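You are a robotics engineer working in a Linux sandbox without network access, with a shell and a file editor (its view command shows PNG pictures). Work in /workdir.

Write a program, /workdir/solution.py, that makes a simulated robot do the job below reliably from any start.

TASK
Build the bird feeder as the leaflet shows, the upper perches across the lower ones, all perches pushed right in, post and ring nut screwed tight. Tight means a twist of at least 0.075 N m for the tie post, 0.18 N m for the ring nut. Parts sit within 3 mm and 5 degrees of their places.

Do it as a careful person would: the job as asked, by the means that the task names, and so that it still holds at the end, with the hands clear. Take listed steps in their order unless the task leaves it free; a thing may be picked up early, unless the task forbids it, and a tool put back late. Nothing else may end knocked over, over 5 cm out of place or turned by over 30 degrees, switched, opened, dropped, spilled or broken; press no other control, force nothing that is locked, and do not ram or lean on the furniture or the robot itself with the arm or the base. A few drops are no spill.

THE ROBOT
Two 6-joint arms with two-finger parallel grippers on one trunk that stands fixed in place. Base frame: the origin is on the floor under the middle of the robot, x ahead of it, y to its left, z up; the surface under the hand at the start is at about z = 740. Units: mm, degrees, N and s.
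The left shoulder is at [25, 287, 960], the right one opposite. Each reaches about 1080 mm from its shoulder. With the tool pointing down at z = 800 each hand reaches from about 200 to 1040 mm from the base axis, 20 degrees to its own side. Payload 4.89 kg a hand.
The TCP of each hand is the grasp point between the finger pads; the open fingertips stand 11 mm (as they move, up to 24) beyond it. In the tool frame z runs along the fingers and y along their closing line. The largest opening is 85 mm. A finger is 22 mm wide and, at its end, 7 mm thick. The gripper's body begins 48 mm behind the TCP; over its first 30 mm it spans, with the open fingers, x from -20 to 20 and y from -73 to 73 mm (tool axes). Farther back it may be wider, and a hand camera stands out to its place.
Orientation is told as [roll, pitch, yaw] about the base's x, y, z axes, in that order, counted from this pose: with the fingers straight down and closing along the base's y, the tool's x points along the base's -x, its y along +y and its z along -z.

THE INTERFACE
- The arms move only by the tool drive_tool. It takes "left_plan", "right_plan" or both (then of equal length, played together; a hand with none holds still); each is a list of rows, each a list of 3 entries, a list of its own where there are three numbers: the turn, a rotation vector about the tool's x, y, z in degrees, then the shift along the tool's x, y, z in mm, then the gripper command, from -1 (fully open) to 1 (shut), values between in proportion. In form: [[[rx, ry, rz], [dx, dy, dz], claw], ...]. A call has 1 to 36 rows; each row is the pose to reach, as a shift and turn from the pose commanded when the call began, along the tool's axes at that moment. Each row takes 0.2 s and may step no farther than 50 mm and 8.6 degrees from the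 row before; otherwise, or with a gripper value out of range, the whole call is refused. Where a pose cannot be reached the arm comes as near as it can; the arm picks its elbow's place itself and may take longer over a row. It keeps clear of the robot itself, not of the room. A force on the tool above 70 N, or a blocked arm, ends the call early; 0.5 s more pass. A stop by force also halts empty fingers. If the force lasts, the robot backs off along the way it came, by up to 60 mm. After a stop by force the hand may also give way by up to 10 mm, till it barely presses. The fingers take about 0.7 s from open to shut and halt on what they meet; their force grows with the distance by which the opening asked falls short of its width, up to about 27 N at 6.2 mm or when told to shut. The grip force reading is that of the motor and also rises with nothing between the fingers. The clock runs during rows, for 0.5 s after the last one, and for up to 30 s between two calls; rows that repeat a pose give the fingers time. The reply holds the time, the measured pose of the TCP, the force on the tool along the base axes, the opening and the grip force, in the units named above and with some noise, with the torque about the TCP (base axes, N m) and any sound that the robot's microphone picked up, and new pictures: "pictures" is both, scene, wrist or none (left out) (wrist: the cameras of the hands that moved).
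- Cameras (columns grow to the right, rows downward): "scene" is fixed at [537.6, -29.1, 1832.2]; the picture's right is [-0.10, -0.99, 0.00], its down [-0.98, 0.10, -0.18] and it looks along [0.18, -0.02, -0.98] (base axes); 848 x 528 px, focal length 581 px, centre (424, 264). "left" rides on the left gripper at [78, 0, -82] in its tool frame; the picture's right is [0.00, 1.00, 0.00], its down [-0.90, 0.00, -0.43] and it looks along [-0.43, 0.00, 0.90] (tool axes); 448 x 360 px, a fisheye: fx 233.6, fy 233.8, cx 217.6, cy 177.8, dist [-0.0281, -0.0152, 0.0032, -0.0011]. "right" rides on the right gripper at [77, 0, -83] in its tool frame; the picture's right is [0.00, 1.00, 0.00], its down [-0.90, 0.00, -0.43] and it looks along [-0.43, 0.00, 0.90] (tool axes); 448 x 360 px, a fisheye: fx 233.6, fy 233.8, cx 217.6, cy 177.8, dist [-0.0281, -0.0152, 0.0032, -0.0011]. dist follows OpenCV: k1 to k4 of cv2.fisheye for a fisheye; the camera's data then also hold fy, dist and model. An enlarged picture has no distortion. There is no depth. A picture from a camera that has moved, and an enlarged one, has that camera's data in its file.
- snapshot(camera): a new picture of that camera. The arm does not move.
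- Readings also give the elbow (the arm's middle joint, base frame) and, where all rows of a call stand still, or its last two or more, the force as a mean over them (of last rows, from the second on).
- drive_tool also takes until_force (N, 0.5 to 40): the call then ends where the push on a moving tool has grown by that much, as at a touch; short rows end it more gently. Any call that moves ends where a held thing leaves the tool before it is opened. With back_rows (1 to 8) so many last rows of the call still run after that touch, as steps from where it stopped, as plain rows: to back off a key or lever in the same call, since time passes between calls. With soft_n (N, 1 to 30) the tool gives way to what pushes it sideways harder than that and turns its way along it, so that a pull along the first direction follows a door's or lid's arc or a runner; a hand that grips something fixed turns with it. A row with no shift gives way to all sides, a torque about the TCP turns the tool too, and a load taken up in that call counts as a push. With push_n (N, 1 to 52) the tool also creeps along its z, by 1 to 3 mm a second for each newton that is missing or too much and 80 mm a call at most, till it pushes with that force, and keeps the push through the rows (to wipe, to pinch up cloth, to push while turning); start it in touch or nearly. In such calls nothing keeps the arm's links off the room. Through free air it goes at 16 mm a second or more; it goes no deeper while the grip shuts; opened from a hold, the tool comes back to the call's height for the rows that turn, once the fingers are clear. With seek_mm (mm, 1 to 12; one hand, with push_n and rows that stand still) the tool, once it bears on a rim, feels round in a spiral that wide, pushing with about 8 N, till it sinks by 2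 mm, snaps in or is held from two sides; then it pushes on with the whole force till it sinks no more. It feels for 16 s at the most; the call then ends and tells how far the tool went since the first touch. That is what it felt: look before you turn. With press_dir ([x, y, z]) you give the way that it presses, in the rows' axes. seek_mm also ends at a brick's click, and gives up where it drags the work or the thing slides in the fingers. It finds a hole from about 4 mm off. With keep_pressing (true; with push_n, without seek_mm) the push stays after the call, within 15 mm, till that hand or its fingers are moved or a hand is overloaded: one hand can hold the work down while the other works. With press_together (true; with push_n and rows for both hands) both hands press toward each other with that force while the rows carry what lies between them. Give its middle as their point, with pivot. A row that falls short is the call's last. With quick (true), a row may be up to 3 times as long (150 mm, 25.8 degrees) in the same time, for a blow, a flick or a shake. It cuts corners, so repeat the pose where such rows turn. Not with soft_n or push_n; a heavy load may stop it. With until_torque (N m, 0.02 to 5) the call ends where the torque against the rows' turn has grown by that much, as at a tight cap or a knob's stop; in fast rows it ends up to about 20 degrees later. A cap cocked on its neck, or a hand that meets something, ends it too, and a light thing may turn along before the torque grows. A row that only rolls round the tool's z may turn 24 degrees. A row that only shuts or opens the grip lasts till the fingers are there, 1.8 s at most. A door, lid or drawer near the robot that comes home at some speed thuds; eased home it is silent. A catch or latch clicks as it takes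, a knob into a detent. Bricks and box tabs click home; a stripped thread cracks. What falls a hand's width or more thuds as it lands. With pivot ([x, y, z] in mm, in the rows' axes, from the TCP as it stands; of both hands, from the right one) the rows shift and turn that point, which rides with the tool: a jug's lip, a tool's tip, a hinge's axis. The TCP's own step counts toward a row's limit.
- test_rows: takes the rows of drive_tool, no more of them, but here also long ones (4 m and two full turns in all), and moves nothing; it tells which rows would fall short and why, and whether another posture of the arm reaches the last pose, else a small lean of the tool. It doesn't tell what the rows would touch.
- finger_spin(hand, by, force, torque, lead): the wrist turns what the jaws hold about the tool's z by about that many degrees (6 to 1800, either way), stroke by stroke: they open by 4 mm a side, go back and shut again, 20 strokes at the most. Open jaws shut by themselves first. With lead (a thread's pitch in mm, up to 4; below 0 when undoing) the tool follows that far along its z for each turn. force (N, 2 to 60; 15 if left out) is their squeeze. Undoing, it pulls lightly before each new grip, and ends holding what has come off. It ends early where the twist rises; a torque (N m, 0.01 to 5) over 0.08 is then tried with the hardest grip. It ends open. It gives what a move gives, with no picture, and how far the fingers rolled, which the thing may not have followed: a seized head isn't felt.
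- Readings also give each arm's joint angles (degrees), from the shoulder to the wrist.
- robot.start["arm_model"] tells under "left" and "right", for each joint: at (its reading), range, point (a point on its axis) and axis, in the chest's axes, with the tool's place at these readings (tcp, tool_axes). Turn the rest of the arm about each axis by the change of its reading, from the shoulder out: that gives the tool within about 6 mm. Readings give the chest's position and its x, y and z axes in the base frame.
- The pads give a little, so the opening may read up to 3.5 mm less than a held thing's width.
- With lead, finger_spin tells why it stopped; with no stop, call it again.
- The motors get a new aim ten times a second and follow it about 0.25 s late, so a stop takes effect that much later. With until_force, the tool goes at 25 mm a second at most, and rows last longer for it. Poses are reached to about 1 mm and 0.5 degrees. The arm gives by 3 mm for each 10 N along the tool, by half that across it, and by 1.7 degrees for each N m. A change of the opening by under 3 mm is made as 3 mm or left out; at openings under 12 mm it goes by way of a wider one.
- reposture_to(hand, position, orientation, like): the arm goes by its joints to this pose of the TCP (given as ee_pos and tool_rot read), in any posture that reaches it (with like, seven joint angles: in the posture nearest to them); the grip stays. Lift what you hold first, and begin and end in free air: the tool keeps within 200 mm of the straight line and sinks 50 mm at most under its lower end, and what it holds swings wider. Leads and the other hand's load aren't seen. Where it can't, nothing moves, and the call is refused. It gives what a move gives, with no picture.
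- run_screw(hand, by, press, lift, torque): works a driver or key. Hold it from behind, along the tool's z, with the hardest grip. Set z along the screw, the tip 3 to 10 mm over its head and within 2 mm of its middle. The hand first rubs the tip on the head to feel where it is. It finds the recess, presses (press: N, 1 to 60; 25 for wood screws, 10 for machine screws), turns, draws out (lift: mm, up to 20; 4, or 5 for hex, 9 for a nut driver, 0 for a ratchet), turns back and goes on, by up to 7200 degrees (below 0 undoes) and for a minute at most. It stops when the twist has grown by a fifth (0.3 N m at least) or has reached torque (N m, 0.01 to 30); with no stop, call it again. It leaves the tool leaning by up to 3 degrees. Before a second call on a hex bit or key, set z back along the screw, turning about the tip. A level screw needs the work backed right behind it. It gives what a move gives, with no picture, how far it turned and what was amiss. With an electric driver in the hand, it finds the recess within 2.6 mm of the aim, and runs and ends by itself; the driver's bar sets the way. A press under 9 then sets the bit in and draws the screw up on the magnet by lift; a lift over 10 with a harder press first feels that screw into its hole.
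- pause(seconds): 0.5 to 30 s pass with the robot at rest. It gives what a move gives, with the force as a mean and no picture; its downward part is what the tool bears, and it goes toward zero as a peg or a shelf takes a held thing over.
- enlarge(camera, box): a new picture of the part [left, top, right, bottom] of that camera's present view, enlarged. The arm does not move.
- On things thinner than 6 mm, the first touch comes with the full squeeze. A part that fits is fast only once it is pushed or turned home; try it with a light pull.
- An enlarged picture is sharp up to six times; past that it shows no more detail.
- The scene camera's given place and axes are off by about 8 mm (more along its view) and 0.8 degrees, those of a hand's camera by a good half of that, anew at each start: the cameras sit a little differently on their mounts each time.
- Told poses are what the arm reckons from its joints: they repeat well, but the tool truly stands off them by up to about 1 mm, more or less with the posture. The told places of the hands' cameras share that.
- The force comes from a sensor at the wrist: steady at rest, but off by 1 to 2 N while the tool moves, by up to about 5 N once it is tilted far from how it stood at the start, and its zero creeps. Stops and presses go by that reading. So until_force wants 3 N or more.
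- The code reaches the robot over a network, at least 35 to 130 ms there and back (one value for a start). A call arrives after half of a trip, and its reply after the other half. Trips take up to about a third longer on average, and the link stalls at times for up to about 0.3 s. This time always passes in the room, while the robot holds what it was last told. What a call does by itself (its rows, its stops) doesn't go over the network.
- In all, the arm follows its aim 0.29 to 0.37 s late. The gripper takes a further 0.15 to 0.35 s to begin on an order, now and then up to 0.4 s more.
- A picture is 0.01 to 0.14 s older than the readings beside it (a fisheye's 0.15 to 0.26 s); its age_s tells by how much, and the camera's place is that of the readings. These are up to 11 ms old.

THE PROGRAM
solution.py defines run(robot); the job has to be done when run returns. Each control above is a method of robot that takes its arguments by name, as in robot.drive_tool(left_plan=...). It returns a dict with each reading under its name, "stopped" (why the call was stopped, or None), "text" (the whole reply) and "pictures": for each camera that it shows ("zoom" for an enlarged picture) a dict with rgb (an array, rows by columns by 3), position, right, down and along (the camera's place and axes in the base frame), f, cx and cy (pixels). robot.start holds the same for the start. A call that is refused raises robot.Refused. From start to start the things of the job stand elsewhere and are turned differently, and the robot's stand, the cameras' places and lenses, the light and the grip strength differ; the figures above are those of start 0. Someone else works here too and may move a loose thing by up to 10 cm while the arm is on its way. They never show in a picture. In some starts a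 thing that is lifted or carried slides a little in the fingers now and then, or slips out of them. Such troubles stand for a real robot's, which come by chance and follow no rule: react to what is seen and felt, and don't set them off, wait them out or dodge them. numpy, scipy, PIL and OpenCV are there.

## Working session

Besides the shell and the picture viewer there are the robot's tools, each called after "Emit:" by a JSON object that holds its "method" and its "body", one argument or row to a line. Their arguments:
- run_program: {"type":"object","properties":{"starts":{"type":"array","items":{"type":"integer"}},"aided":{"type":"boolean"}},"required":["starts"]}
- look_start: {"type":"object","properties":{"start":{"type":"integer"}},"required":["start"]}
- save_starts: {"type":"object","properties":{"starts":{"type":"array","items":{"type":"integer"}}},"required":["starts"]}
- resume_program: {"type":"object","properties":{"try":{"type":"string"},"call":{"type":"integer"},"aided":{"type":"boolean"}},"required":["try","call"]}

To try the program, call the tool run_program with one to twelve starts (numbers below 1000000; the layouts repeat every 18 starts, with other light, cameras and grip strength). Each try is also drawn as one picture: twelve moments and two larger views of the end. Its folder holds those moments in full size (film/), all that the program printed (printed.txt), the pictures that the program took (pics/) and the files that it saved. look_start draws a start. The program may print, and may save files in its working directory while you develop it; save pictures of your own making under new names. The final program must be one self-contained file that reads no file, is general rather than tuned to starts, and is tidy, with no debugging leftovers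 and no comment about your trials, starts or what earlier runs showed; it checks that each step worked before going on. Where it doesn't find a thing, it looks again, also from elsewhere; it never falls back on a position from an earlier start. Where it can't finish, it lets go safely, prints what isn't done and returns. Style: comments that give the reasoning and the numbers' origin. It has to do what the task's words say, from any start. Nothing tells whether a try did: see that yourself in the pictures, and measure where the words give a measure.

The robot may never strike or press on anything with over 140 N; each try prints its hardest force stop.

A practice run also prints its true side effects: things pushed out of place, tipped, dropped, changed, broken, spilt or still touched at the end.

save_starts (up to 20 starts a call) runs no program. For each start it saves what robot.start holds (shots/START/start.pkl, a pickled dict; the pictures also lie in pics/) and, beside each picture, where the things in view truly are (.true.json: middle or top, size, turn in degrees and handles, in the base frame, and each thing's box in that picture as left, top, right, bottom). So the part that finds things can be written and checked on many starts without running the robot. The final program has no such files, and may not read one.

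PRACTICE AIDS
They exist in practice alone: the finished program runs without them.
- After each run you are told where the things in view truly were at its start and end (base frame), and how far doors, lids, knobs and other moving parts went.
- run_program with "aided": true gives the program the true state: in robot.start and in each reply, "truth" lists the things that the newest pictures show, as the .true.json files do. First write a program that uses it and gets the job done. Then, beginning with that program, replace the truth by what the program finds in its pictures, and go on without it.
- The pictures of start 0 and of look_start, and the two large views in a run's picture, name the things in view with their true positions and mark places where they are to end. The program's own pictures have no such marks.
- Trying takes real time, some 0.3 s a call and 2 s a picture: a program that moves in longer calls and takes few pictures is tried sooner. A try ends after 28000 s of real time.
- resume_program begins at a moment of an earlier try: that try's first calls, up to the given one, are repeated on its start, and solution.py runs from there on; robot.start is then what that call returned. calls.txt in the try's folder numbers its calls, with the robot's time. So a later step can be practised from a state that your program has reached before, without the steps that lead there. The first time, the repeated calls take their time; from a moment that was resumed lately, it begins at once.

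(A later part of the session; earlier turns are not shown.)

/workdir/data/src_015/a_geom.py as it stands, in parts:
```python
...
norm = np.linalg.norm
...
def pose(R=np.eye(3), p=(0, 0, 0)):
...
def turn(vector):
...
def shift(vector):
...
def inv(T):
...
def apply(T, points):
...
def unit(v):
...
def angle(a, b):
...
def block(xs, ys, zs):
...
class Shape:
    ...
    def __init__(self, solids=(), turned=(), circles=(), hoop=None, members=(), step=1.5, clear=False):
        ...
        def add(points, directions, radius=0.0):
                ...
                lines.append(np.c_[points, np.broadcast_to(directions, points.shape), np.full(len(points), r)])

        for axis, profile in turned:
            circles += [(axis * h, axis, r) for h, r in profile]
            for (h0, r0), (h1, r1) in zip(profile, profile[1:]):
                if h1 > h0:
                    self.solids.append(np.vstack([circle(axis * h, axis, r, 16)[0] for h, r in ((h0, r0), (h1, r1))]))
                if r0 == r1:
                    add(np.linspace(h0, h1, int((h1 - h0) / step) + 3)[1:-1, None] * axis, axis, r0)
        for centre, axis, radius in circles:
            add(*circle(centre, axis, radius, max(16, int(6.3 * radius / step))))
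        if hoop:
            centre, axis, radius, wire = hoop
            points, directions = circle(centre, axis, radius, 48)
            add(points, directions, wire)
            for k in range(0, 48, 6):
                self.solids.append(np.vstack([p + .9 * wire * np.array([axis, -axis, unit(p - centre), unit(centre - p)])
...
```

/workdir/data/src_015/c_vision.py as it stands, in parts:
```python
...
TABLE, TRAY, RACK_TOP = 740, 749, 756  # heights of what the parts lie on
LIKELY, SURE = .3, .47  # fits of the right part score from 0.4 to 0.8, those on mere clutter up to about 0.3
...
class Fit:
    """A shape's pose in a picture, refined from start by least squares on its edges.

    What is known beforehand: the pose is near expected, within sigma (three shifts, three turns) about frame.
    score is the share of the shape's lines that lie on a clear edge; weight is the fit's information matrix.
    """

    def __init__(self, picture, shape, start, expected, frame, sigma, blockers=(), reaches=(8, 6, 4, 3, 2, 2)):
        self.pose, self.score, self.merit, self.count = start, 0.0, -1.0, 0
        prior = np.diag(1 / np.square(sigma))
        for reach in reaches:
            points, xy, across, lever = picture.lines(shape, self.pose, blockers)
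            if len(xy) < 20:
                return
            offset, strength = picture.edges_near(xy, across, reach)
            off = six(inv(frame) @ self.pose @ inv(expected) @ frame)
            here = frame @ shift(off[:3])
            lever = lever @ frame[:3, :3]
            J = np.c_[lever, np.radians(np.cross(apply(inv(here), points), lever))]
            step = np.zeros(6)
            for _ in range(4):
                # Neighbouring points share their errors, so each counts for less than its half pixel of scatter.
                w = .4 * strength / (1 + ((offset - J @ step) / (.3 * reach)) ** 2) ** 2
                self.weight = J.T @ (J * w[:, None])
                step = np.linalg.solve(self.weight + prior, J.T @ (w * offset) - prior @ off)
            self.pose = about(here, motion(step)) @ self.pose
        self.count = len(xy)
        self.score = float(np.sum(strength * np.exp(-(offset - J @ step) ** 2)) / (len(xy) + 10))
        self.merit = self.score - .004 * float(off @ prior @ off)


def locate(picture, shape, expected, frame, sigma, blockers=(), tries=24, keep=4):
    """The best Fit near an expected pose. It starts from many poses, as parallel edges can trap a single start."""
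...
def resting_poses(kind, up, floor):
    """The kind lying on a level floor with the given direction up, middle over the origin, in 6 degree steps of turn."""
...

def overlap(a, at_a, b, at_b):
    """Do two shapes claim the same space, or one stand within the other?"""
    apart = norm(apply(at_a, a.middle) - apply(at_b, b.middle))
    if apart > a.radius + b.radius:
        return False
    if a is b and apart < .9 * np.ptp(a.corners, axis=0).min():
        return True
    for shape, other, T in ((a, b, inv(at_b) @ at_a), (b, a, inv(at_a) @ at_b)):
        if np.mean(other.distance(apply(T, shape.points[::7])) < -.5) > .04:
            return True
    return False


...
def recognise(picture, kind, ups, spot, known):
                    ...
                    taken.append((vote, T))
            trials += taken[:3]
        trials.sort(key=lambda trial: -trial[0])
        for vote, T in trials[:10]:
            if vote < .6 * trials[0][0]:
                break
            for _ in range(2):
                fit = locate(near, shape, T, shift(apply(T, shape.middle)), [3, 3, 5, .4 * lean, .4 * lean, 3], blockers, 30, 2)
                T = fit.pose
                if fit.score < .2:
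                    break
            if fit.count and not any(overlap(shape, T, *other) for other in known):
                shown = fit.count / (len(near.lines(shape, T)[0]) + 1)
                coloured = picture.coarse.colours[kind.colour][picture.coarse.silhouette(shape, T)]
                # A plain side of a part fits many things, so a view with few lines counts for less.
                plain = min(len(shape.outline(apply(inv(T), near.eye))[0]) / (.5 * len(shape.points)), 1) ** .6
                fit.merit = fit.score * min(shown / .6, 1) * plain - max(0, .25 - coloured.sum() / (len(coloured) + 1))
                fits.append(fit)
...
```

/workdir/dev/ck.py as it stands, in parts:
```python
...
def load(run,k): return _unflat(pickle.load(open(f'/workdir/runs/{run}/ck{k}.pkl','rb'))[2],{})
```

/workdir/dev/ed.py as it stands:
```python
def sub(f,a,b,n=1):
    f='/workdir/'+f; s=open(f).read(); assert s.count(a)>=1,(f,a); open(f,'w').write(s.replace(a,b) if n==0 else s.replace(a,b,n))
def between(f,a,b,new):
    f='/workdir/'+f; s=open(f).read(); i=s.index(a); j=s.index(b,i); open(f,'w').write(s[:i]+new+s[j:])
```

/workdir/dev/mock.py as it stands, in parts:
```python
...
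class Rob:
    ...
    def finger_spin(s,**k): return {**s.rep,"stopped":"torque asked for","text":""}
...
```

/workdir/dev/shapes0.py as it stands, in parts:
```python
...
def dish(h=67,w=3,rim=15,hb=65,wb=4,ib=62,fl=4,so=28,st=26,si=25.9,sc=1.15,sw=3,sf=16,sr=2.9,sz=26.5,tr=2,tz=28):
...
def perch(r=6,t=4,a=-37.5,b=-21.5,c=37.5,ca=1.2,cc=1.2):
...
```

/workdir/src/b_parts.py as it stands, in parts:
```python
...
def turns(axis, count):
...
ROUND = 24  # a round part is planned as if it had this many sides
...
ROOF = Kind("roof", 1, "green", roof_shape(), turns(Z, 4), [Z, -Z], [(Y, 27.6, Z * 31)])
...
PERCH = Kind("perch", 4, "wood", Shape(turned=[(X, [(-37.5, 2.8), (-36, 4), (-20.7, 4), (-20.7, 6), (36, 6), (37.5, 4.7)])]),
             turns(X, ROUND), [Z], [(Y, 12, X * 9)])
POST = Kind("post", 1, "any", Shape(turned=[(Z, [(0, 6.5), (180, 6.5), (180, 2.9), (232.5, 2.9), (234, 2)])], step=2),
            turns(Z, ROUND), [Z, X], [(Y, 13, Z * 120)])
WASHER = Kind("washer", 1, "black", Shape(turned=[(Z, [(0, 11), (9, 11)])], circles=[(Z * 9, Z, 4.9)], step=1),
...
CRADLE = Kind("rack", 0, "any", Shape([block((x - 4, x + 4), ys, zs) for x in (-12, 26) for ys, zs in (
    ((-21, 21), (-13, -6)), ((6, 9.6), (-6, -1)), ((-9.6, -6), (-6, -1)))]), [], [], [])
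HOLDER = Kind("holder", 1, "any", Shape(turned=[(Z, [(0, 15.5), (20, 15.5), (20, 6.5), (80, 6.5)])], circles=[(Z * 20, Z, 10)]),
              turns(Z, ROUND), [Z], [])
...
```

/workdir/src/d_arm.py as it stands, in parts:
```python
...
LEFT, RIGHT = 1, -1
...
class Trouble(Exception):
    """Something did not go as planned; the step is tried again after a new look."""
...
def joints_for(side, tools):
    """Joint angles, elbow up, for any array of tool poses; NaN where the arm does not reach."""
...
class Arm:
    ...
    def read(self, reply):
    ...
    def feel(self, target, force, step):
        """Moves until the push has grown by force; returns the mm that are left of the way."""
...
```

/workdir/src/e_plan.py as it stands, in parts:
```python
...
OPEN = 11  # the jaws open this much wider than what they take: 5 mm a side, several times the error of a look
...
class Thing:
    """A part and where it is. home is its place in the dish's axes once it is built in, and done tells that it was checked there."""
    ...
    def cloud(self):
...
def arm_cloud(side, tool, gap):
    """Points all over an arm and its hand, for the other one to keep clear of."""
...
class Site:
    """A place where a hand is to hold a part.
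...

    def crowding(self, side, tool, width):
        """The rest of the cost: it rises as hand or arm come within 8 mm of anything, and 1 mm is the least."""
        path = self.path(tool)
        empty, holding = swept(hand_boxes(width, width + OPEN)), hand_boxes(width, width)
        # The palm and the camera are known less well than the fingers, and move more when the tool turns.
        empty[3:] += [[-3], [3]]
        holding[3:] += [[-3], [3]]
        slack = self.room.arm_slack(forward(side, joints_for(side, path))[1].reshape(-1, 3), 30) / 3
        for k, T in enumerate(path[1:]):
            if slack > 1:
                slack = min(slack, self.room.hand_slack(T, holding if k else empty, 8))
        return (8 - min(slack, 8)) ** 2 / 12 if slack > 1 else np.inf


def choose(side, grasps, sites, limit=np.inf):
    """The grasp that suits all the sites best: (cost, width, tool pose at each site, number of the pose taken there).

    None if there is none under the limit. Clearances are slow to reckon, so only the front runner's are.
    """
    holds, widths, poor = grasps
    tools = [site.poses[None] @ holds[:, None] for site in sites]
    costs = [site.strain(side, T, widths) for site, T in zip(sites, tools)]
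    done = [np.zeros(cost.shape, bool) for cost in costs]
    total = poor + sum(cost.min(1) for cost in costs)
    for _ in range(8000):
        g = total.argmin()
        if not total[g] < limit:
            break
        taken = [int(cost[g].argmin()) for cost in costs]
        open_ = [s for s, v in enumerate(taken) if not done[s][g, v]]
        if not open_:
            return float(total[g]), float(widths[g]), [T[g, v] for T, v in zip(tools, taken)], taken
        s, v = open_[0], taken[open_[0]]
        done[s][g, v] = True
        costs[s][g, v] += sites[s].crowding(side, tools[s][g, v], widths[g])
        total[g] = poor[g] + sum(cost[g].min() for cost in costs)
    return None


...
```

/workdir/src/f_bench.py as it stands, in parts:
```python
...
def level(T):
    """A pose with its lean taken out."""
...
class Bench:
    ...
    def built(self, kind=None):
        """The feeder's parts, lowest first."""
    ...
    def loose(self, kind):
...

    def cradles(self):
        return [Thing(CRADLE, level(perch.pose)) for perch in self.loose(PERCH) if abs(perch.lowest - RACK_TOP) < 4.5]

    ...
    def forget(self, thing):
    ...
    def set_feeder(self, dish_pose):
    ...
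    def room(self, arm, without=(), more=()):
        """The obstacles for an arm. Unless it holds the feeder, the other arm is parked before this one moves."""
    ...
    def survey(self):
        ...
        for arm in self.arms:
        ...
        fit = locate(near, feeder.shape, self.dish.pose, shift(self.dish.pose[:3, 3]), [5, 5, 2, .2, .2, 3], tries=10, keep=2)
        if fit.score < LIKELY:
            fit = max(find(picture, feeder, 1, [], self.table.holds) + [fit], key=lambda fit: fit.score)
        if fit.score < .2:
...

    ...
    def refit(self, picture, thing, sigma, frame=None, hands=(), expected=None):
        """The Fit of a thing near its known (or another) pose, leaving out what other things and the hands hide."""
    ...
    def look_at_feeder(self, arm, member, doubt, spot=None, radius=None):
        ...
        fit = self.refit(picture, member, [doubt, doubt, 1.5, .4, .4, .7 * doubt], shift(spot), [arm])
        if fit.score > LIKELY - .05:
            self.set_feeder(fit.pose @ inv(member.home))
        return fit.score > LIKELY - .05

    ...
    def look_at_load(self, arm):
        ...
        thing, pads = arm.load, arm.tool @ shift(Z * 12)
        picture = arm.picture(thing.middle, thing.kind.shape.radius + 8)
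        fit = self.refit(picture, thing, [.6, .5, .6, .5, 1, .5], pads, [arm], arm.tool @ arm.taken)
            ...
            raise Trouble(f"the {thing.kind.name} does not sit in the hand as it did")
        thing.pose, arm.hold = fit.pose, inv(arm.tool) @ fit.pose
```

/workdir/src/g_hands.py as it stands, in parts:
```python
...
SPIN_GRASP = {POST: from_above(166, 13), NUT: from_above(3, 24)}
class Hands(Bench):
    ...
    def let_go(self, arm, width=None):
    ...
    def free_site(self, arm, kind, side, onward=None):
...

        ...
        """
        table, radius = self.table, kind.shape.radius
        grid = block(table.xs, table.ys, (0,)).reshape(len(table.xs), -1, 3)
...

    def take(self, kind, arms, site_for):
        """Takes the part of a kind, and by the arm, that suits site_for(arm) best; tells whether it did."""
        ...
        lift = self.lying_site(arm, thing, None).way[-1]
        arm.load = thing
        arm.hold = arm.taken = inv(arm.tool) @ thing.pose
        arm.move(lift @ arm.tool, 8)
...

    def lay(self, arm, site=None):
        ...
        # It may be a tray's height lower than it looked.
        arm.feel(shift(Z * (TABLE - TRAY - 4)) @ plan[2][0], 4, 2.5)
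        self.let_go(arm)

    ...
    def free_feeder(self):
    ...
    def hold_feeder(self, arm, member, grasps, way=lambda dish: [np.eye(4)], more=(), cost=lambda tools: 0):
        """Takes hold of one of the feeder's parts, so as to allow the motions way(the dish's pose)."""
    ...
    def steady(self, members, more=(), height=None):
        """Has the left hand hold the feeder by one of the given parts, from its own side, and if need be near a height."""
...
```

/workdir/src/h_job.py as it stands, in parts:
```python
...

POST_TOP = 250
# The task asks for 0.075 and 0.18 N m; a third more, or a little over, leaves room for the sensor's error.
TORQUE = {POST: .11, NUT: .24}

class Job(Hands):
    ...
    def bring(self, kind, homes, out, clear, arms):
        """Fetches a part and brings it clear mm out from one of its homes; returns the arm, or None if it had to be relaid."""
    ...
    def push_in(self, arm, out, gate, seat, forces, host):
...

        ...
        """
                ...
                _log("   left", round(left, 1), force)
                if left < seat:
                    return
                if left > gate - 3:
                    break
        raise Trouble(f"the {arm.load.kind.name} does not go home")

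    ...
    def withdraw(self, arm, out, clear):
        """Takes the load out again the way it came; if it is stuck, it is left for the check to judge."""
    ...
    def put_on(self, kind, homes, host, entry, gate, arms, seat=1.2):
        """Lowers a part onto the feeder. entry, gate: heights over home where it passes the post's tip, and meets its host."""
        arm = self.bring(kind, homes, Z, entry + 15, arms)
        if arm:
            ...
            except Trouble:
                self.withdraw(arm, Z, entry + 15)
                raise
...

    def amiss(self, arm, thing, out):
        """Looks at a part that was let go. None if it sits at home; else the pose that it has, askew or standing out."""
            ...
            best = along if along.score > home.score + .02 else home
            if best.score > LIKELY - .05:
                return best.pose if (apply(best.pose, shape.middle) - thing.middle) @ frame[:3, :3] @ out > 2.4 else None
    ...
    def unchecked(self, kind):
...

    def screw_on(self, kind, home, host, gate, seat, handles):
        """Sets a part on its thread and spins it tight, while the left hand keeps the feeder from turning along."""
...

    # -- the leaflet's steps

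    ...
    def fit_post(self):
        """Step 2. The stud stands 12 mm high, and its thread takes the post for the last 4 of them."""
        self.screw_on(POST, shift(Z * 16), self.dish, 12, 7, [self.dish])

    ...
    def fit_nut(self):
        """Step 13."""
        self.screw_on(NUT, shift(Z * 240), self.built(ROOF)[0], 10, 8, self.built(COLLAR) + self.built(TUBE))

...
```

View /workdir/pics/m.png

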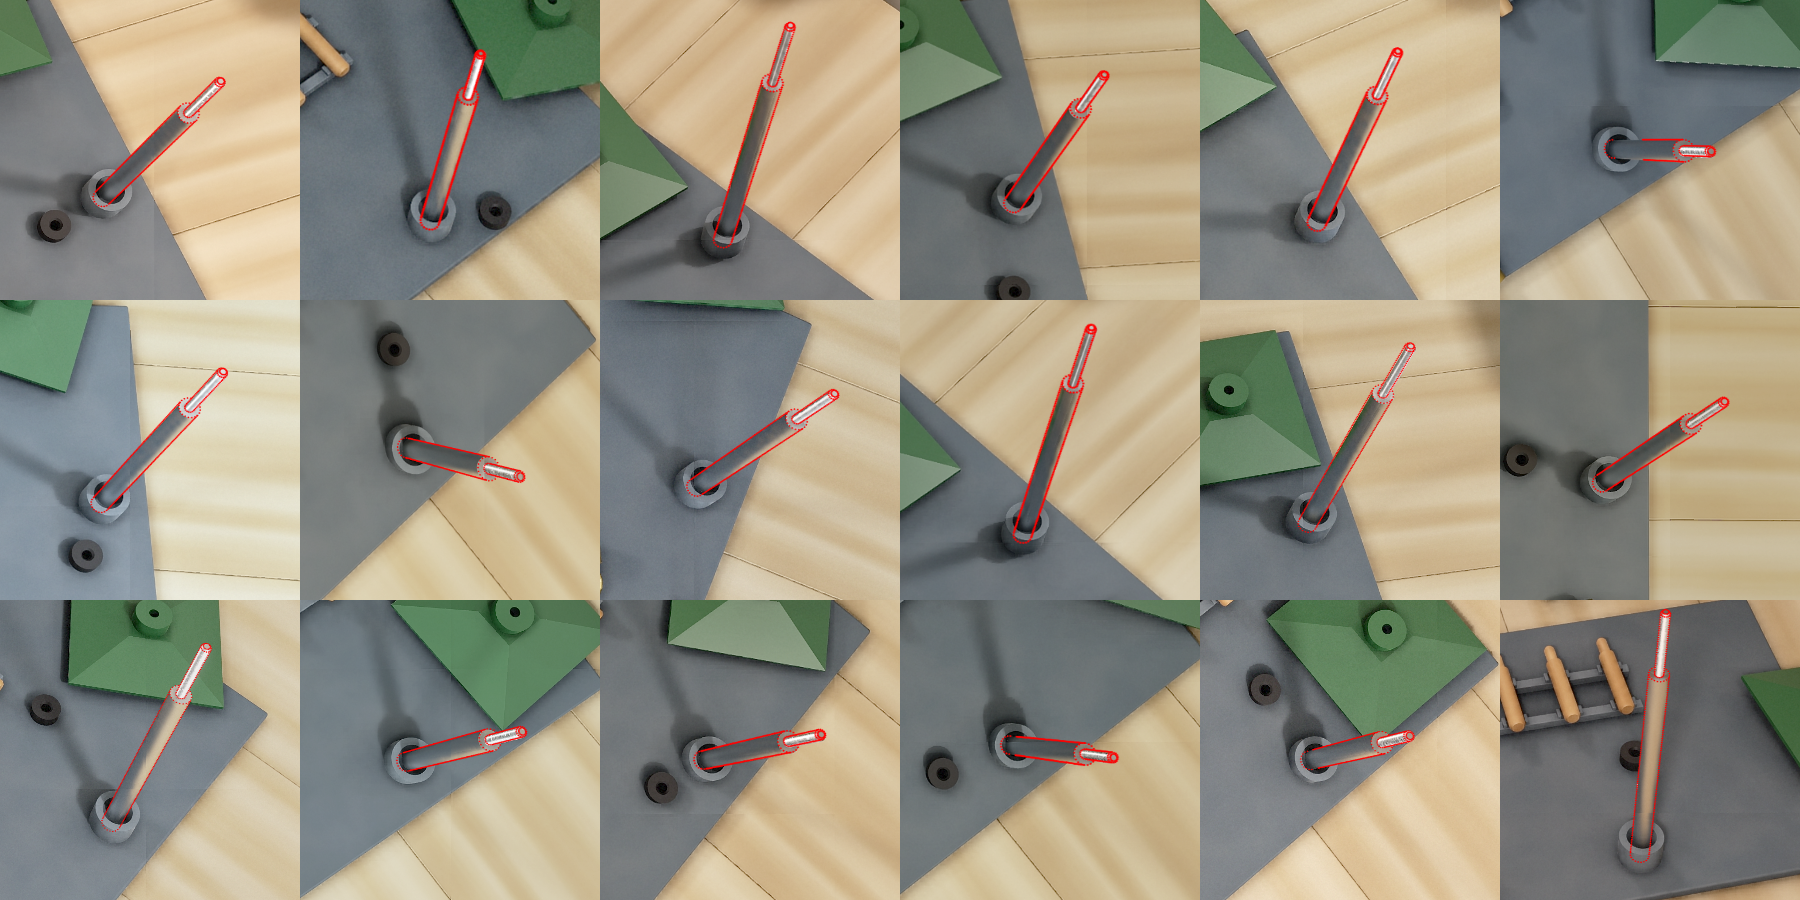

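```bash
cd /workdir; for s in 36 37 45; do W=170 ./lg 018_start$s 3 | grep -E "^===|^ left" | sed -E 's/call.*//' | tr '\n' ' '; echo; done; python3 - <<'E'
exec(open('dev/ed.py').read())
sub('src/a_geom.py','''add(np.linspace(h0, h1, int((h1 - h0) / step) + 3)[1:-1, None] * axis, axis, r0)''','''# Long sides get no more points than short ones, or the ends would not count.
                    add(np.linspace(h0, h1, min(int((h1 - h0) / step), 40) + 3)[1:-1, None] * axis, axis, r0)''')
sub('src/b_parts.py','''(232.5, 2.9), (234, 2)])], step=2),
            turns(Z, ROUND), [Z, X], [(Y, 13, Z * 120)])''','''(232.5, 2.9), (234, 2)])], step=1),
            turns(Z, ROUND), [Z, X], [(Y, 13, Z * 105)])''')
f='src/c_vision.py'
sub(f,'''def overlap(a,''','''def grounded(kind, T, eye):
    """One view tells little of a part's distance, so it is slid along the line of sight to a height where it can lie."""
    lowest, sight = apply(T, kind.shape.corners)[:, 2].min(), unit(apply(T, kind.shape.middle) - eye)
    floor = TRAY if kind is HOLDER else np.clip(lowest, TABLE, RACK_TOP + 10)
    return shift(sight * (floor - lowest) / min(sight[2], -.3)) @ T


def overlap(a,''')
sub(f,'''                T = fit.pose
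''','''                T = fit.pose = grounded(kind, fit.pose, near.eye)
''')
sub(f,'''        self.pose, self.score, self.merit, self.count = start, 0.0, -1.0, 0
''','''        self.pose, self.score, self.merit, self.count, self.holds = start, 0.0, -1.0, 0, False
''')
sub(f,'''        self.merit = self.score - .004 * float(off @ prior @ off)
''','''        self.merit = self.score - .004 * float(off @ prior @ off)
        # Near a known pose less evidence is needed, and least for a clear tube, whose inner edges are faint.
        self.holds = self.score > (.16 if shape.clear else .26)
''')
sub(f,'''    score is the share of the shape's lines that lie on a clear edge; weight is the fit's information matrix.''','''    score is the share of the shape's lines that lie on a clear edge; holds tells if that bears the expectation out.''')
sub(f,'''                self.weight = J.T @ (J * w[:, None])
                step = np.linalg.solve(self.weight + prior,''','''                step = np.linalg.solve(J.T @ (J * w[:, None]) + prior,''')
f='src/f_bench.py'
sub(f,'''        if fit.score < LIKELY:
            self.forget(thing)''','''        if not fit.holds:
            self.forget(thing)''')
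sub(f,'''        if fit.score > LIKELY - .05:
            self.set_feeder(fit.pose @ inv(member.home))
        return fit.score > LIKELY - .05''','''        if fit.holds:
            self.set_feeder(fit.pose @ inv(member.home))
        return fit.holds''')
between(f,'        picture = arm.picture(thing.middle, thing.kind.shape.radius + 8)','        thing.pose, arm.hold = fit.pose','''        # Of the post only the foot matters, and that is far from the pads.
        picture = arm.picture(*((thing.pose[:3, 3], 45) if thing.kind is POST else (thing.middle, thing.kind.shape.radius + 8)))
        fit = self.refit(picture, thing, [.6, .5, .6, .5, 1, .5], pads, [arm], arm.tool @ arm.taken)
        slid = self.refit(picture, thing, [1, .7, 1, 1, 3, 1] if thing.kind is POST else [5, .7, 5, 2, 8, 2], pads, [arm])
        if slid.holds and slid.score > fit.score + .04:
            fit, arm.taken = slid, inv(arm.tool) @ slid.pose
        # If it cannot be made out, it is taken to sit as it did; the moves that follow go by touch.
        if fit.holds:
    ''')
sub(f,'''    def cradles(self):
        return [Thing(CRADLE, level(perch.pose)) for perch in self.loose(PERCH) if abs(perch.lowest - RACK_TOP) < 4.5]''','''    def cradles(self, things=None):
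        """The stretches of rack under the perches."""
        return [Thing(CRADLE, level(perch.pose)) for perch in self.loose(PERCH)
                if abs(perch.lowest - RACK_TOP) < 4.5 and perch in (things or self.things)]''')
f='src/g_hands.py'
sub(f,'''        arm.load = thing
''','''        self.things += self.cradles([thing])
        arm.load = thing
''')
between(f,'        table, radius = self.table, kind.shape.radius','    def take(','''        table, radius, lift = self.table, kind.shape.radius, [shift(Z * up) for up in (0, 45)]
        holders = self.loose(HOLDER)
        if kind is POST and holders and arm.load and arm.load.pose[2, 2] > .9:
            return Site([level(holders[0].pose) @ S for S in kind.alike], lift, self.room(arm, holders))
        grid = block(table.xs, table.ys, (0,)).reshape(len(table.xs), -1, 3)
        flat = 4 * np.maximum(*(cv2.distanceTransform(mask.astype(np.uint8), cv2.DIST_L2, 5) for mask in (table.bare, ~table.bare)))
        points = np.vstack([thing.cloud[::4] for thing in self.things + self.cradles() if thing is not arm.load])
        apart = cKDTree(points[:, :2]).query(grid[..., :2], distance_upper_bound=radius + 90)[0]
        cost = norm(grid[..., :2] - self.dish.pose[:2, 3] - [20, 220 * side], axis=2) / 150 + np.maximum(radius + 90 - apart, 0) / 15
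        cost += np.maximum(radius + 20 - flat, 0) / 4
        inside = (grid[..., 0] > table.front + radius + 30) & (grid[..., 0] < table.front + 400) & (grid[..., 1] < table.wall - 150)
        cost[~inside | (grid[..., 1] < table.end + 100) | (flat < .7 * radius) | (apart < radius + 12)] = np.inf
        # Without its holder the post would not stand.
        ups, poses, drops, bias = kind.ups[1:] if kind is POST else kind.ups, [], [], []
        for _ in range(3):
            cell = np.unravel_index(cost.argmin(), cost.shape)
            for up in ups:
                lying = resting_poses(kind, up, TRAY)[0]
                for yaw, S in itertools.product(range(0, 360, 30), kind.alike[::6] if len(kind.alike) == ROUND else kind.alike):
                    poses.append(shift(grid[cell]) @ turn(Z * yaw) @ lying @ S)
                    drops.append(shift(Z * (TABLE - TRAY) * table.bare[cell]))
                    bias.append(cost[cell] + angle(up, Z) / 12)
            cost[norm(grid - grid[cell], axis=2) < 70] = np.inf
        bias = np.array(bias) + (np.minimum(onward(np.array(poses)), 25) if onward else 0)
        return Site(np.array(drops) @ poses, lift, self.room(arm), TABLE, None, bias)

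''')
sub(f,'''        arm.feel(shift(Z * (TABLE - TRAY - 4)) @ plan[2][0], 4, 2.5)''','''        arm.feel(shift(Z * (TABLE - TRAY - 4)) @ plan[2][0], 4, 2.5)''')
f='src/e_plan.py'
sub(f,'''    def crowding(self, side, tool, width):
        """The rest of the cost: it rises as hand or arm come within 8 mm of anything, and 1 mm is the least."""''','''    def crowding(self, side, tool, width, least=1):
        """The rest of the cost: it rises as hand or arm come within 8 mm of anything, and they have to keep the least."""''')
sub(f,'''            if slack > 1:
''','''            if slack > least:
''')
sub(f,'if slack > 1 else np.inf','if slack > least else np.inf')
sub(f,'''        costs[s][g, v] += sites[s].crowding(side, tools[s][g, v], widths[g])''','''        # A grasp is chosen with a mm to spare, so that it still serves when it has turned out a little otherwise.
        costs[s][g, v] += sites[s].crowding(side, tools[s][g, v], widths[g], int(len(holds) > 1))''')
f='src/h_job.py'
sub(f,'''                if left < seat:
                    return
                if left > gate - 3:
                    break''','''                if -3.2 < left < seat:
                    return
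                if left < 0 or left > gate - 3:
                    break  # it went past its host, or has not entered''')
sub(f,'''            if best.score > LIKELY - .05:''','''            if best.holds:''')
between(f,'    def screw_on(','    # -- the leaflet','''    def screw_on(self, kind, home, host, gate, handles):
        """Sets a part on its thread and spins it tight, while the left hand keeps the feeder from turning along.

        It meets the thread gate mm above home, and slides on it to within THREAD mm.
        """
        arm, at, grasp = self.right, self.dish.pose @ home, SPIN_GRASP[kind]
        sweep = [arm_cloud(RIGHT, at @ turn(Z * a) @ grasp[0][0], grasp[1][0] + OPEN)[::3] for a in range(0, 360, 30)]
        sweep.append(apply(at, kind.shape.skin))
        thing = self.unchecked(kind)
        if not thing:
            self.steady(handles, sweep)
            if not self.put_on(kind, [shift(Z * THREAD) @ home], host, 0, gate - THREAD, [arm], 3):
                return
        # Only that it stands there matters as yet.
        self.amiss(None if thing else arm, self.unchecked(kind), Z)
        thing = self.unchecked(kind)
        self.steady(handles, sweep)
        # The wrist starts in the middle of its range, to have room for long strokes.
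        self.hold_feeder(arm, thing, grasp, cost=lambda tools: np.abs(joints_for(arm.side, tools)[:, 5]) / 30)
        for _ in range(5):
            reply = arm.read(self.robot.finger_spin(hand=arm.name, by=1800, force=20, torque=TORQUE[kind], lead=1))
            if reply["stopped"]:
                break
        thing.home = home
        self.set_feeder(self.dish.pose)
        self.let_go(arm)
        self.free_feeder()
        seen = self.amiss(arm, thing, Z)
        if seen is not None:
            thing.home = shift(Z * (seen - thing.pose)[2, 3]) @ home
        if seen is not None or "torque asked for" not in (reply["stopped"] or ""):
            raise Trouble(f"the {kind.name} is not tight yet")
        thing.done = True

''')
sub(f,'''POST_TOP = 250
''','''POST_TOP = 250
THREAD = 4.5  # the post and the nut slide on till this far from home, and have to be turned from there
''')
sub(f,'''"""Step 2. The stud stands 12 mm high, and its thread takes the post for the last 4 of them."""
        self.screw_on(POST, shift(Z * 16), self.dish, 12, 7, [self.dish])''','''"""Step 2. The stud stands 12 mm high."""
        self.screw_on(POST, shift(Z * 16), self.dish, 12, [self.dish])''')
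sub(f,'self.built(ROOF)[0], 10, 8, self.built','self.built(ROOF)[0], POST_TOP - 240, self.built')
sub(f,"self.bring(kind, homes, Z, entry + 15, arms)","self.bring(kind, homes, Z, max(entry, gate) + 15, arms)")
sub(f,"self.withdraw(arm, Z, entry + 15)","self.withdraw(arm, Z, max(entry, gate) + 15)")
E
sed -n '/def look_at_load/,$p' src/f_bench.py; python3 build.py dev 018_start37 17 keep rounds=4 && grep -c "" runs/018_start37/calls.txt; grep -E "!!!" runs/018_start37/log.txt
```

```text
=== 3 collar 1   left 0.1 8 === 4 port 1   left 0.2 8 === 5 port 2   left 0.1 8 === 6 perch 1   left 0.8 6 === 7 perch 2   left 0.9 6 === 8 tube 1  
=== 3 collar 1   left -0.1 8 === 4 port 1   left 0.3 8 === 5 port 2   left -0.1 8 === 6 perch 1   left -1.2 6 === 7 perch 2   left -1.5 6 === 8 tube 1   left 0.2 8 === 9 collar 2   left -0.1 8 === 10 port 3   left -0.1 8 === 11 port 4   left -0.2 8 === 12 perch 3   left -1.1 6 === 13 perch 4   left 14.3 6  left -0.9 6 === 14 tube 2   left 0.2 8 === 15 roof   left 1.6 8 === 16 washer   left -1.2 8 === 17 ring nut  
=== 3 collar 1   left 0.1 8 === 4 port 1   left -0.3 8 === 5 port 2   left -0.0 8 === 6 perch 1   left -1.6 6 === 7 perch 2   left -1.9 6 === 8 tube 1  
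    def look_at_load(self, arm):
        """Measures how the held part sits. The pads fix it along their closing line, and against all turns but one."""
        thing, pads = arm.load, arm.tool @ shift(Z * 12)
        # Of the post only the foot matters, and that is far from the pads.
        picture = arm.picture(*((thing.pose[:3, 3], 45) if thing.kind is POST else (thing.middle, thing.kind.shape.radius + 8)))
        fit = self.refit(picture, thing, [.6, .5, .6, .5, 1, .5], pads, [arm], arm.tool @ arm.taken)
        slid = self.refit(picture, thing, [1, .7, 1, 1, 3, 1] if thing.kind is POST else [5, .7, 5, 2, 8, 2], pads, [arm])
        if slid.holds and slid.score > fit.score + .04:
            fit, arm.taken = slid, inv(arm.tool) @ slid.pose
        # If it cannot be made out, it is taken to sit as it did; the moves that follow go by touch.
        if fit.holds:
            thing.pose, arm.hold = fit.pose, inv(arm.tool) @ fit.pose
resume 018_start37 call 477
610
!!! ring nut: a finger met something on its way in
!!! GAVE UP 17 ring nut
```

```bash
cd /workdir; python3 - <<'E'
exec(open('dev/ed.py').read())
f='src/h_job.py'
sub(f,'''                if -3.2 < left < seat:
                    return
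                if left < 0 or left > gate - 3:
                    break  # it went past its host, or has not entered''','''                if out[2] > .5 and left < -3.2:
                    break  # it came down beside its host
                if left < seat:
                    return
                if left > gate - 3:
                    break  # it has not entered''')
E
python3 build.py dev 018_start37 17 keep rounds=4
```

```text
resume 018_start37 call 477
```

Emit:
{"method": "resume_program", "body": {
  "try": "018_start37",
  "call": 477,
  "aided": true
}}

```text
start 37: the program ran to its end; ended at 1381 s after 90 calls; force stops 0; side effects: none; picture: runs/019_start37/film.png
truly, at the start (base frame, mm): seed dish middle [840.0, 73.0, 754.0], turned -106.0 degrees; port collar middle [913.0, 413.0, 781.0], turned 11.0 degrees; feeding port middle [730.0, 230.0, 763.0], turned 174.0 degrees; perch middle [720.0, -168.0, 762.0], turned -90.0 degrees; feeding port middle [691.0, 357.0, 763.0], turned -174.0 degrees; perch middle [762.0, -168.0, 762.0], turned -90.0 degrees; seed tube middle [754.0, 339.0, 769.0], turned 15.0 degrees; port collar middle [1007.0, 316.0, 772.0], turned 3.0 degrees; feeding port middle [781.0, 443.0, 763.0], turned 22.0 degrees; perch middle [804.0, -168.0, 762.0], turned -90.0 degrees; feeding port middle [857.0, 255.0, 763.0], turned 50.0 degrees; perch middle [846.0, -168.0, 762.0], turned -90.0 degrees; seed tube middle [787.0, 220.0, 769.0], turned -176.0 degrees; feeder roof middle [993.0, -260.0, 765.0], turned -21.0 degrees; rain washer middle [859.0, -352.0, 753.0], turned 176.0 degrees; tie post middle [820.0, -328.0, 866.0], turned -90.0 degrees
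truly, at the end (base frame, mm): seed dish middle [733.0, 49.0, 754.0], turned 90.0 degrees; feeding port middle [766.0, 49.0, 800.0], turned 0.0 degrees; perch middle [733.0, 97.0, 863.0], turned 89.0 degrees; feeding port middle [700.0, 48.0, 800.0], turned -180.0 degrees; perch middle [782.0, 48.0, 775.0], turned -1.0 degrees; seed tube middle [733.0, 48.0, 834.0], turned 90.0 degrees; port collar middle [733.0, 48.0, 790.0], turned -180.0 degrees; feeding port middle [733.0, 15.0, 888.0], turned -90.0 degrees; perch middle [683.0, 49.0, 775.0], turned 179.0 degrees; feeding port middle [733.0, 81.0, 888.0], turned 90.0 degrees; perch middle [733.0, -1.0, 863.0], turned -89.0 degrees; seed tube middle [733.0, 48.0, 922.0], turned -179.0 degrees; feeder roof middle [733.0, 48.0, 953.0], turned 1.0 degrees; rain washer middle [733.0, 49.0, 975.0], turned -152.0 degrees; tie post middle [733.0, 49.0, 873.0], turned -170.0 degrees; ring nut middle [881.0, -138.0, 757.0], turned -100.0 degrees
ring nut: the feeder is not where it was
ring nut: the ring nut slipped out of the right hand
ring nut: a finger met something on its way in
ring nut: a finger met something on its way in
GAVE UP 17 ring nut
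```

```bash
cd /workdir; W=200 ./lg 019 17 | grep -vE "pause|plan L" | head -90; python3 dev/mont.py 4 400 $(ls runs/019_start37/fits/*{ringnut,dish,roof}.jpg | sort | head -12)
```

```text
=== 17 ring nut call 477 sim 0s real
 #478 1176s r 23 p[349.5 -398.8 981.3] r[-0. 0. 0.] F[0.5 -0.8 -0.6] g32.9
 #479 1183s l 27 p[733.9 129.2 916.2] r[1. -60. -90.] F[1.3 1.8 -2.7] g66.8
 #480 fit dish 0.52 n558 at [732.1 49. 753.8] moved [-2.7 1.4 -0.1 -0.3 0.5 0.1] vs truth [-0.9 0. -0.2]
 #481 1185s l 2 p[732.2 133.4 916.1] r[-0. -60. -90.] F[1.4 1.6 -2.3] g66.8
 #482 1189s l 16 {'until_force': 5} p[732.3 75.5 883. ] r[0. -60. -90.] F[1.4 2.2 -2.4] g66.8
 #483 1191s l 1 p[732.3 75.6 883. ] r[0. -60. -90.] F[1.4 2.2 -2.5] g55.9
 plan R 11.4 z[0.4 -0.2 -0.9] x[-0.8 0.3 -0.5] z[-0.4 0.7 -0.5] x[-0.3 0.4 0.9]
 plan R 11.4 z[0.4 -0.2 -0.9] x[-0.8 0.3 -0.5] z[-0.4 0.7 -0.5] x[-0.3 0.4 0.9]
 #484 1196s r 13 p[667.1 -337.5 830.6] r[-3. -30. -21.] F[0.5 -0.8 -0.5] g32.9
 #485 1198s r 1 p[667.1 -337.6 830.7] r[-3. -30. -21.] F[0.3 -0.7 -0.8] g36.0
 #486 fit ring nut 0.21 n243 at [690.4 -344.2 757.4] moved [0.4 5.5 2.5 -1.5 -0.4 -1.2]
 recognised ring nut 0.45 at [687.6 -343.1 756.4] up [0.9 -0.1 -0.3]
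 #486 fit ring nut 0.45 n224 at [687.6 -343.1 756.4] moved [0. 0. -0. -0. 0. -0.]
 plan R 11.3 z[0.5 -0.3 -0.8] x[-0.8 0.3 -0.6] z[0.9 -0.2 -0.3] x[0.3 -0.1 1. ]
 #487 1202s r 2 p[663.4 -323.1 830.8] r[-7. -34. -20.] F[0.4 -1.8 -1. ] g36.0
 #488 1206s r 15 {'until_force': 5} p[693.3 -342.9 777.7] r[-7. -34. -20.] F[0. -1.8 -0.6] g36.0
 #489 1208s r 1 p[693.3 -342.9 777.6] r[-7. -34. -20.] F[0.1 -1.8 -1. ] g23.6
 #490 1210s r 9 p[693.5 -343.2 822.9] r[-7. -34. -20.] F[-0.3 -1.5 -1.6] g23.6
 plan R 6.9 z[0.9 -0.3 -0.3] x[0.3 -0.1 1. ]
 #491 1217s r 28 p[737.8 14.6 1089.5] r[-38. 66. 122.] F[0.2 -1.1 -1.4] g23.6
 #492 1220s r 10 p[714.5 53.6 1012.3] r[1. 75. 166.] F[-0.4 -0.7 -1.2] g23.6
 #493 fit ring nut 0.27 n215 at [731.7 48.2 1024.3] moved [-0.2 0.9 -0.3 -0.1 0. 0. ]
 #493 fit ring nut 0.29 n214 at [731.4 48.3 1024.7] moved [0.1 1. -0.6 -0.5 0.2 -0. ]
 #494 fit dish 0.00 n0 at [732.1 49. 753.8] moved [0. 0. 0. 0. 0. 0.] vs truth [-0.9 0. -0.2]
!!! ring nut: the feeder is not where it was
 #497 1224s l 1 p[732.3 75.6 883. ] r[0. -60. -90.] F[1.4 2.3 -2.5] g67.2
 #498 1226s l 9 p[731.4 132. 915.4] r[0. -60. -90.] F[1.4 1.5 -2.6] g67.2
 plan R 8.5 z[0.3 0. -1. ] x[-1. -0. -0.3]
 #499 1233s l 29 p[350.4 400.5 981.8] r[0. 0. 0.] F[-0.1 1.8 0.4] g67.2
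 #500 1241s r 36 p[909.2 -98.2 893.8] r[-18. -18. 34.] F[0.3 -0.2 -1.4] g23.2
 #501 1243s r 7 p[911.7 -140.3 824.4] r[-0. -16. 0.] F[0.3 -0.7 -0.9] g0.0 STOP: the held thing left the tool
!!! ring nut: the ring nut slipped out of the right hand
 #504 1247s r 1 p[911.6 -140.3 824.2] r[-0. -15. 0.] F[0.2 -0.9 -0.9] g34.8
 #505 1250s r 9 p[894.5 -140. 887.3] r[-0. -15. 0.] F[0.5 -0.5 -1.5] g34.8
 #506 1255s r 23 p[349.6 -399.1 978.9] r[0. 0. 0.] F[0.2 -0.8 -0.5] g34.8
 #522 fit feeder 0.44 n639 at [732.8 48. 864.6] moved [1.1 -1.2 -0.2 -0. -0.2 -0. ] vs truth [-0.2 -1. -8.4]
 #522 fit leaflet 0.75 n283 at [1105.9 44.8 876. ] moved [-5.7 0. 7.3 0.1 -0.8 0. ]
 recognised ring nut 0.56 at [882.1 -139.9 754.6] up [0.9 0.2 -0.3]
 #523 1269s l 23 p[732.9 130.5 915.6] r[0. -60. -90.] F[1.6 1.4 -2. ] g67.2
 #524 fit dish 0.52 n556 at [731.7 48.9 753.6] moved [-1.4 1.1 -0.4 -0.2 0.1 -0.1] vs truth [-1.3 -0.1 -0.4]
 #525 1271s l 2 p[732. 132.8 916. ] r[-0. -60. -89.] F[1.6 1.1 -2.6] g67.2
 #526 1275s l 16 {'until_force': 5} p[731.9 76.3 882.6] r[0. -60. -90.] F[0.9 1.8 -2.3] g67.2
 #527 1277s l 1 p[731.9 76.5 882.7] r[-0. -60. -90.] F[0.9 1.8 -2.2] g55.9
 plan R None
 #528 1279s l 1 p[731.9 76.5 882.7] r[-0. -60. -90.] F[1. 2.1 -2. ] g67.2
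 #529 1281s l 9 p[731.6 133.1 915.5] r[-0. -60. -90.] F[1.7 1.3 -2.6] g67.2
 plan R 17.5 z[-0. 0. -1.] x[-1. 0.3 0. ] z[0.1 -0.2 -1. ] x[-0.5 0.8 -0.3]
 plan R 17.5 z[-0. 0. -1.] x[-1. 0.3 0. ] z[0.1 -0.2 -1. ] x[-0.5 0.8 -0.3]
 #530 1296s l 26 p[349.6 399.3 979.3] r[0. -0. 0.] F[0.1 0.8 0.1] g67.2
 #531 1302s r 23 p[873.3 -142.3 842.1] r[2. 3. -15.] F[-0.1 -0.7 -0.5] g34.8
 #532 fit ring nut 0.44 n226 at [882.1 -140. 756. ] moved [-0. -0.1 1.4 -0.9 0.5 -0.4]
 recognised ring nut 0.44 at [882.1 -140. 756.2] up [0.9 0.2 -0.3]
 plan R 17.5 z[-0. 0. -1.] x[-1. 0.3 0. ] z[0.1 -0.2 -1. ] x[-0.5 0.8 -0.3]
 #533 1309s r 2 p[873.5 -139.8 843.1] r[1. 2. -15.] F[0.4 -1. 0.1] g34.8
 #534 1313s r 16 {'until_force': 5} p[871. -137.5 783. ] r[1. 3. -15.] F[0.3 -0.7 1.4] g35.2 STOP: the force on the tool changed by as much as was asked
 #535 1315s r 6 p[873.2 -139.2 842.9] r[1. 3. -15.] F[-0.1 -0.6 -0.8] g34.8
!!! ring nut: a finger met something on its way in
 #538 1323s r 23 p[349.8 -399.8 979. ] r[0. 0. 0.] F[-0.3 -0.6 0.4] g34.8
 #554 fit feeder 0.48 n639 at [732.7 48. 864.7] moved [1.3 -1. 0.1 0.2 -0.3 0.1] vs truth [-0.3 -1. -8.3]
 #554 fit leaflet 0.76 n283 at [1105.6 44.9 876.4] moved [-0.3 0. 0.5 0. -0.1 0. ]
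 #554 fit ring nut 0.56 n235 at [882. -139.8 755.1] moved [-0.2 0.2 -1. 0.3 -0.3 0.4]
 #555 1335s l 22 p[732.7 130.5 915.4] r[-0. -60. -90.] F[1.1 1.4 -2.6] g67.2
 #556 fit dish 0.52 n556 at [731.7 49. 753.5] moved [-1.4 1.2 -0.5 -0.2 0.2 -0. ] vs truth [-1.3 0. -0.5]
 #557 1337s l 2 p[732.3 133.2 915.3] r[-1. -60. -89.] F[1.2 0.8 -2.4] g67.2
 #558 1341s l 16 {'until_force': 5} p[732.6 75.8 883.4] r[-1. -60. -90.] F[1. 1.8 -2.1] g67.2
 #559 1343s l 1 p[732.6 75.9 883.4] r[-1. -60. -90.] F[1.1 1.8 -2.4] g55.9
 plan R None
 #560 1345s l 1 p[732.6 75.9 883.4] r[-1. -60. -90.] F[1.4 1.9 -2.2] g67.2
 #561 1347s l 9 p[732.3 132.6 915.7] r[-1. -60. -90.] F[1.1 0.8 -2.6] g67.2
 plan R 18.0 z[0.2 -0. -1. ] x[-0.9 0.3 -0.2] z[0.2 -0.4 -0.9] x[-0.4 0.8 -0.5]
 plan R 18.0 z[0.2 -0. -1. ] x[-0.9 0.3 -0.2] z[0.2 -0.4 -0.9] x[-0.4 0.8 -0.5]
 #562 1362s l 26 p[348.6 398.7 978.5] r[0. -0. 0.] F[0. 0.8 0.2] g67.2
 #563 1368s r 23 p[856.1 -134.9 841.5] r[1. -12. -15.] F[0.6 -0.9 -1.2] g34.8
 #564 fit ring nut 0.46 n212 at [882.3 -140.7 756.5] moved [0.4 -0.9 1.4 0. 0.3 -0.9]
 recognised ring nut 0.46 at [882. -140.9 756.9] up [0.9 0.2 -0.3]
 plan R 18.1 z[0.2 -0. -1. ] x[-0.9 0.3 -0.2] z[0.2 -0.4 -0.9] x[-0.4 0.8 -0.5]
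 #565 1375s r 2 p[856.5 -135.6 842.5] r[1. -12. -16.] F[0.3 -0.3 -1.1] g34.8
 #566 1379s r 15 {'until_force': 5} p[869.1 -137.1 781.9] r[1. -12. -16.] F[0.3 -0.9 0.2] g34.8 STOP: the force on the tool changed by as much as was asked
 #567 1381s r 6 p[857.1 -136. 842.8] r[1. -12. -16.] F[0.3 -0.6 -1.5] g34.8
!!! ring nut: a finger met something on its way in
!!! GAVE UP 17 ring nut
mounts [[3.68, -0.36, 1.4, -0.04, -0.26, 0.0], [1.19, 0.83, -10.06, 0.6, 0.03, -0.45]]ls: cannot access 'runs/019_start37/fits/*roof.jpg': No such file or directory
```

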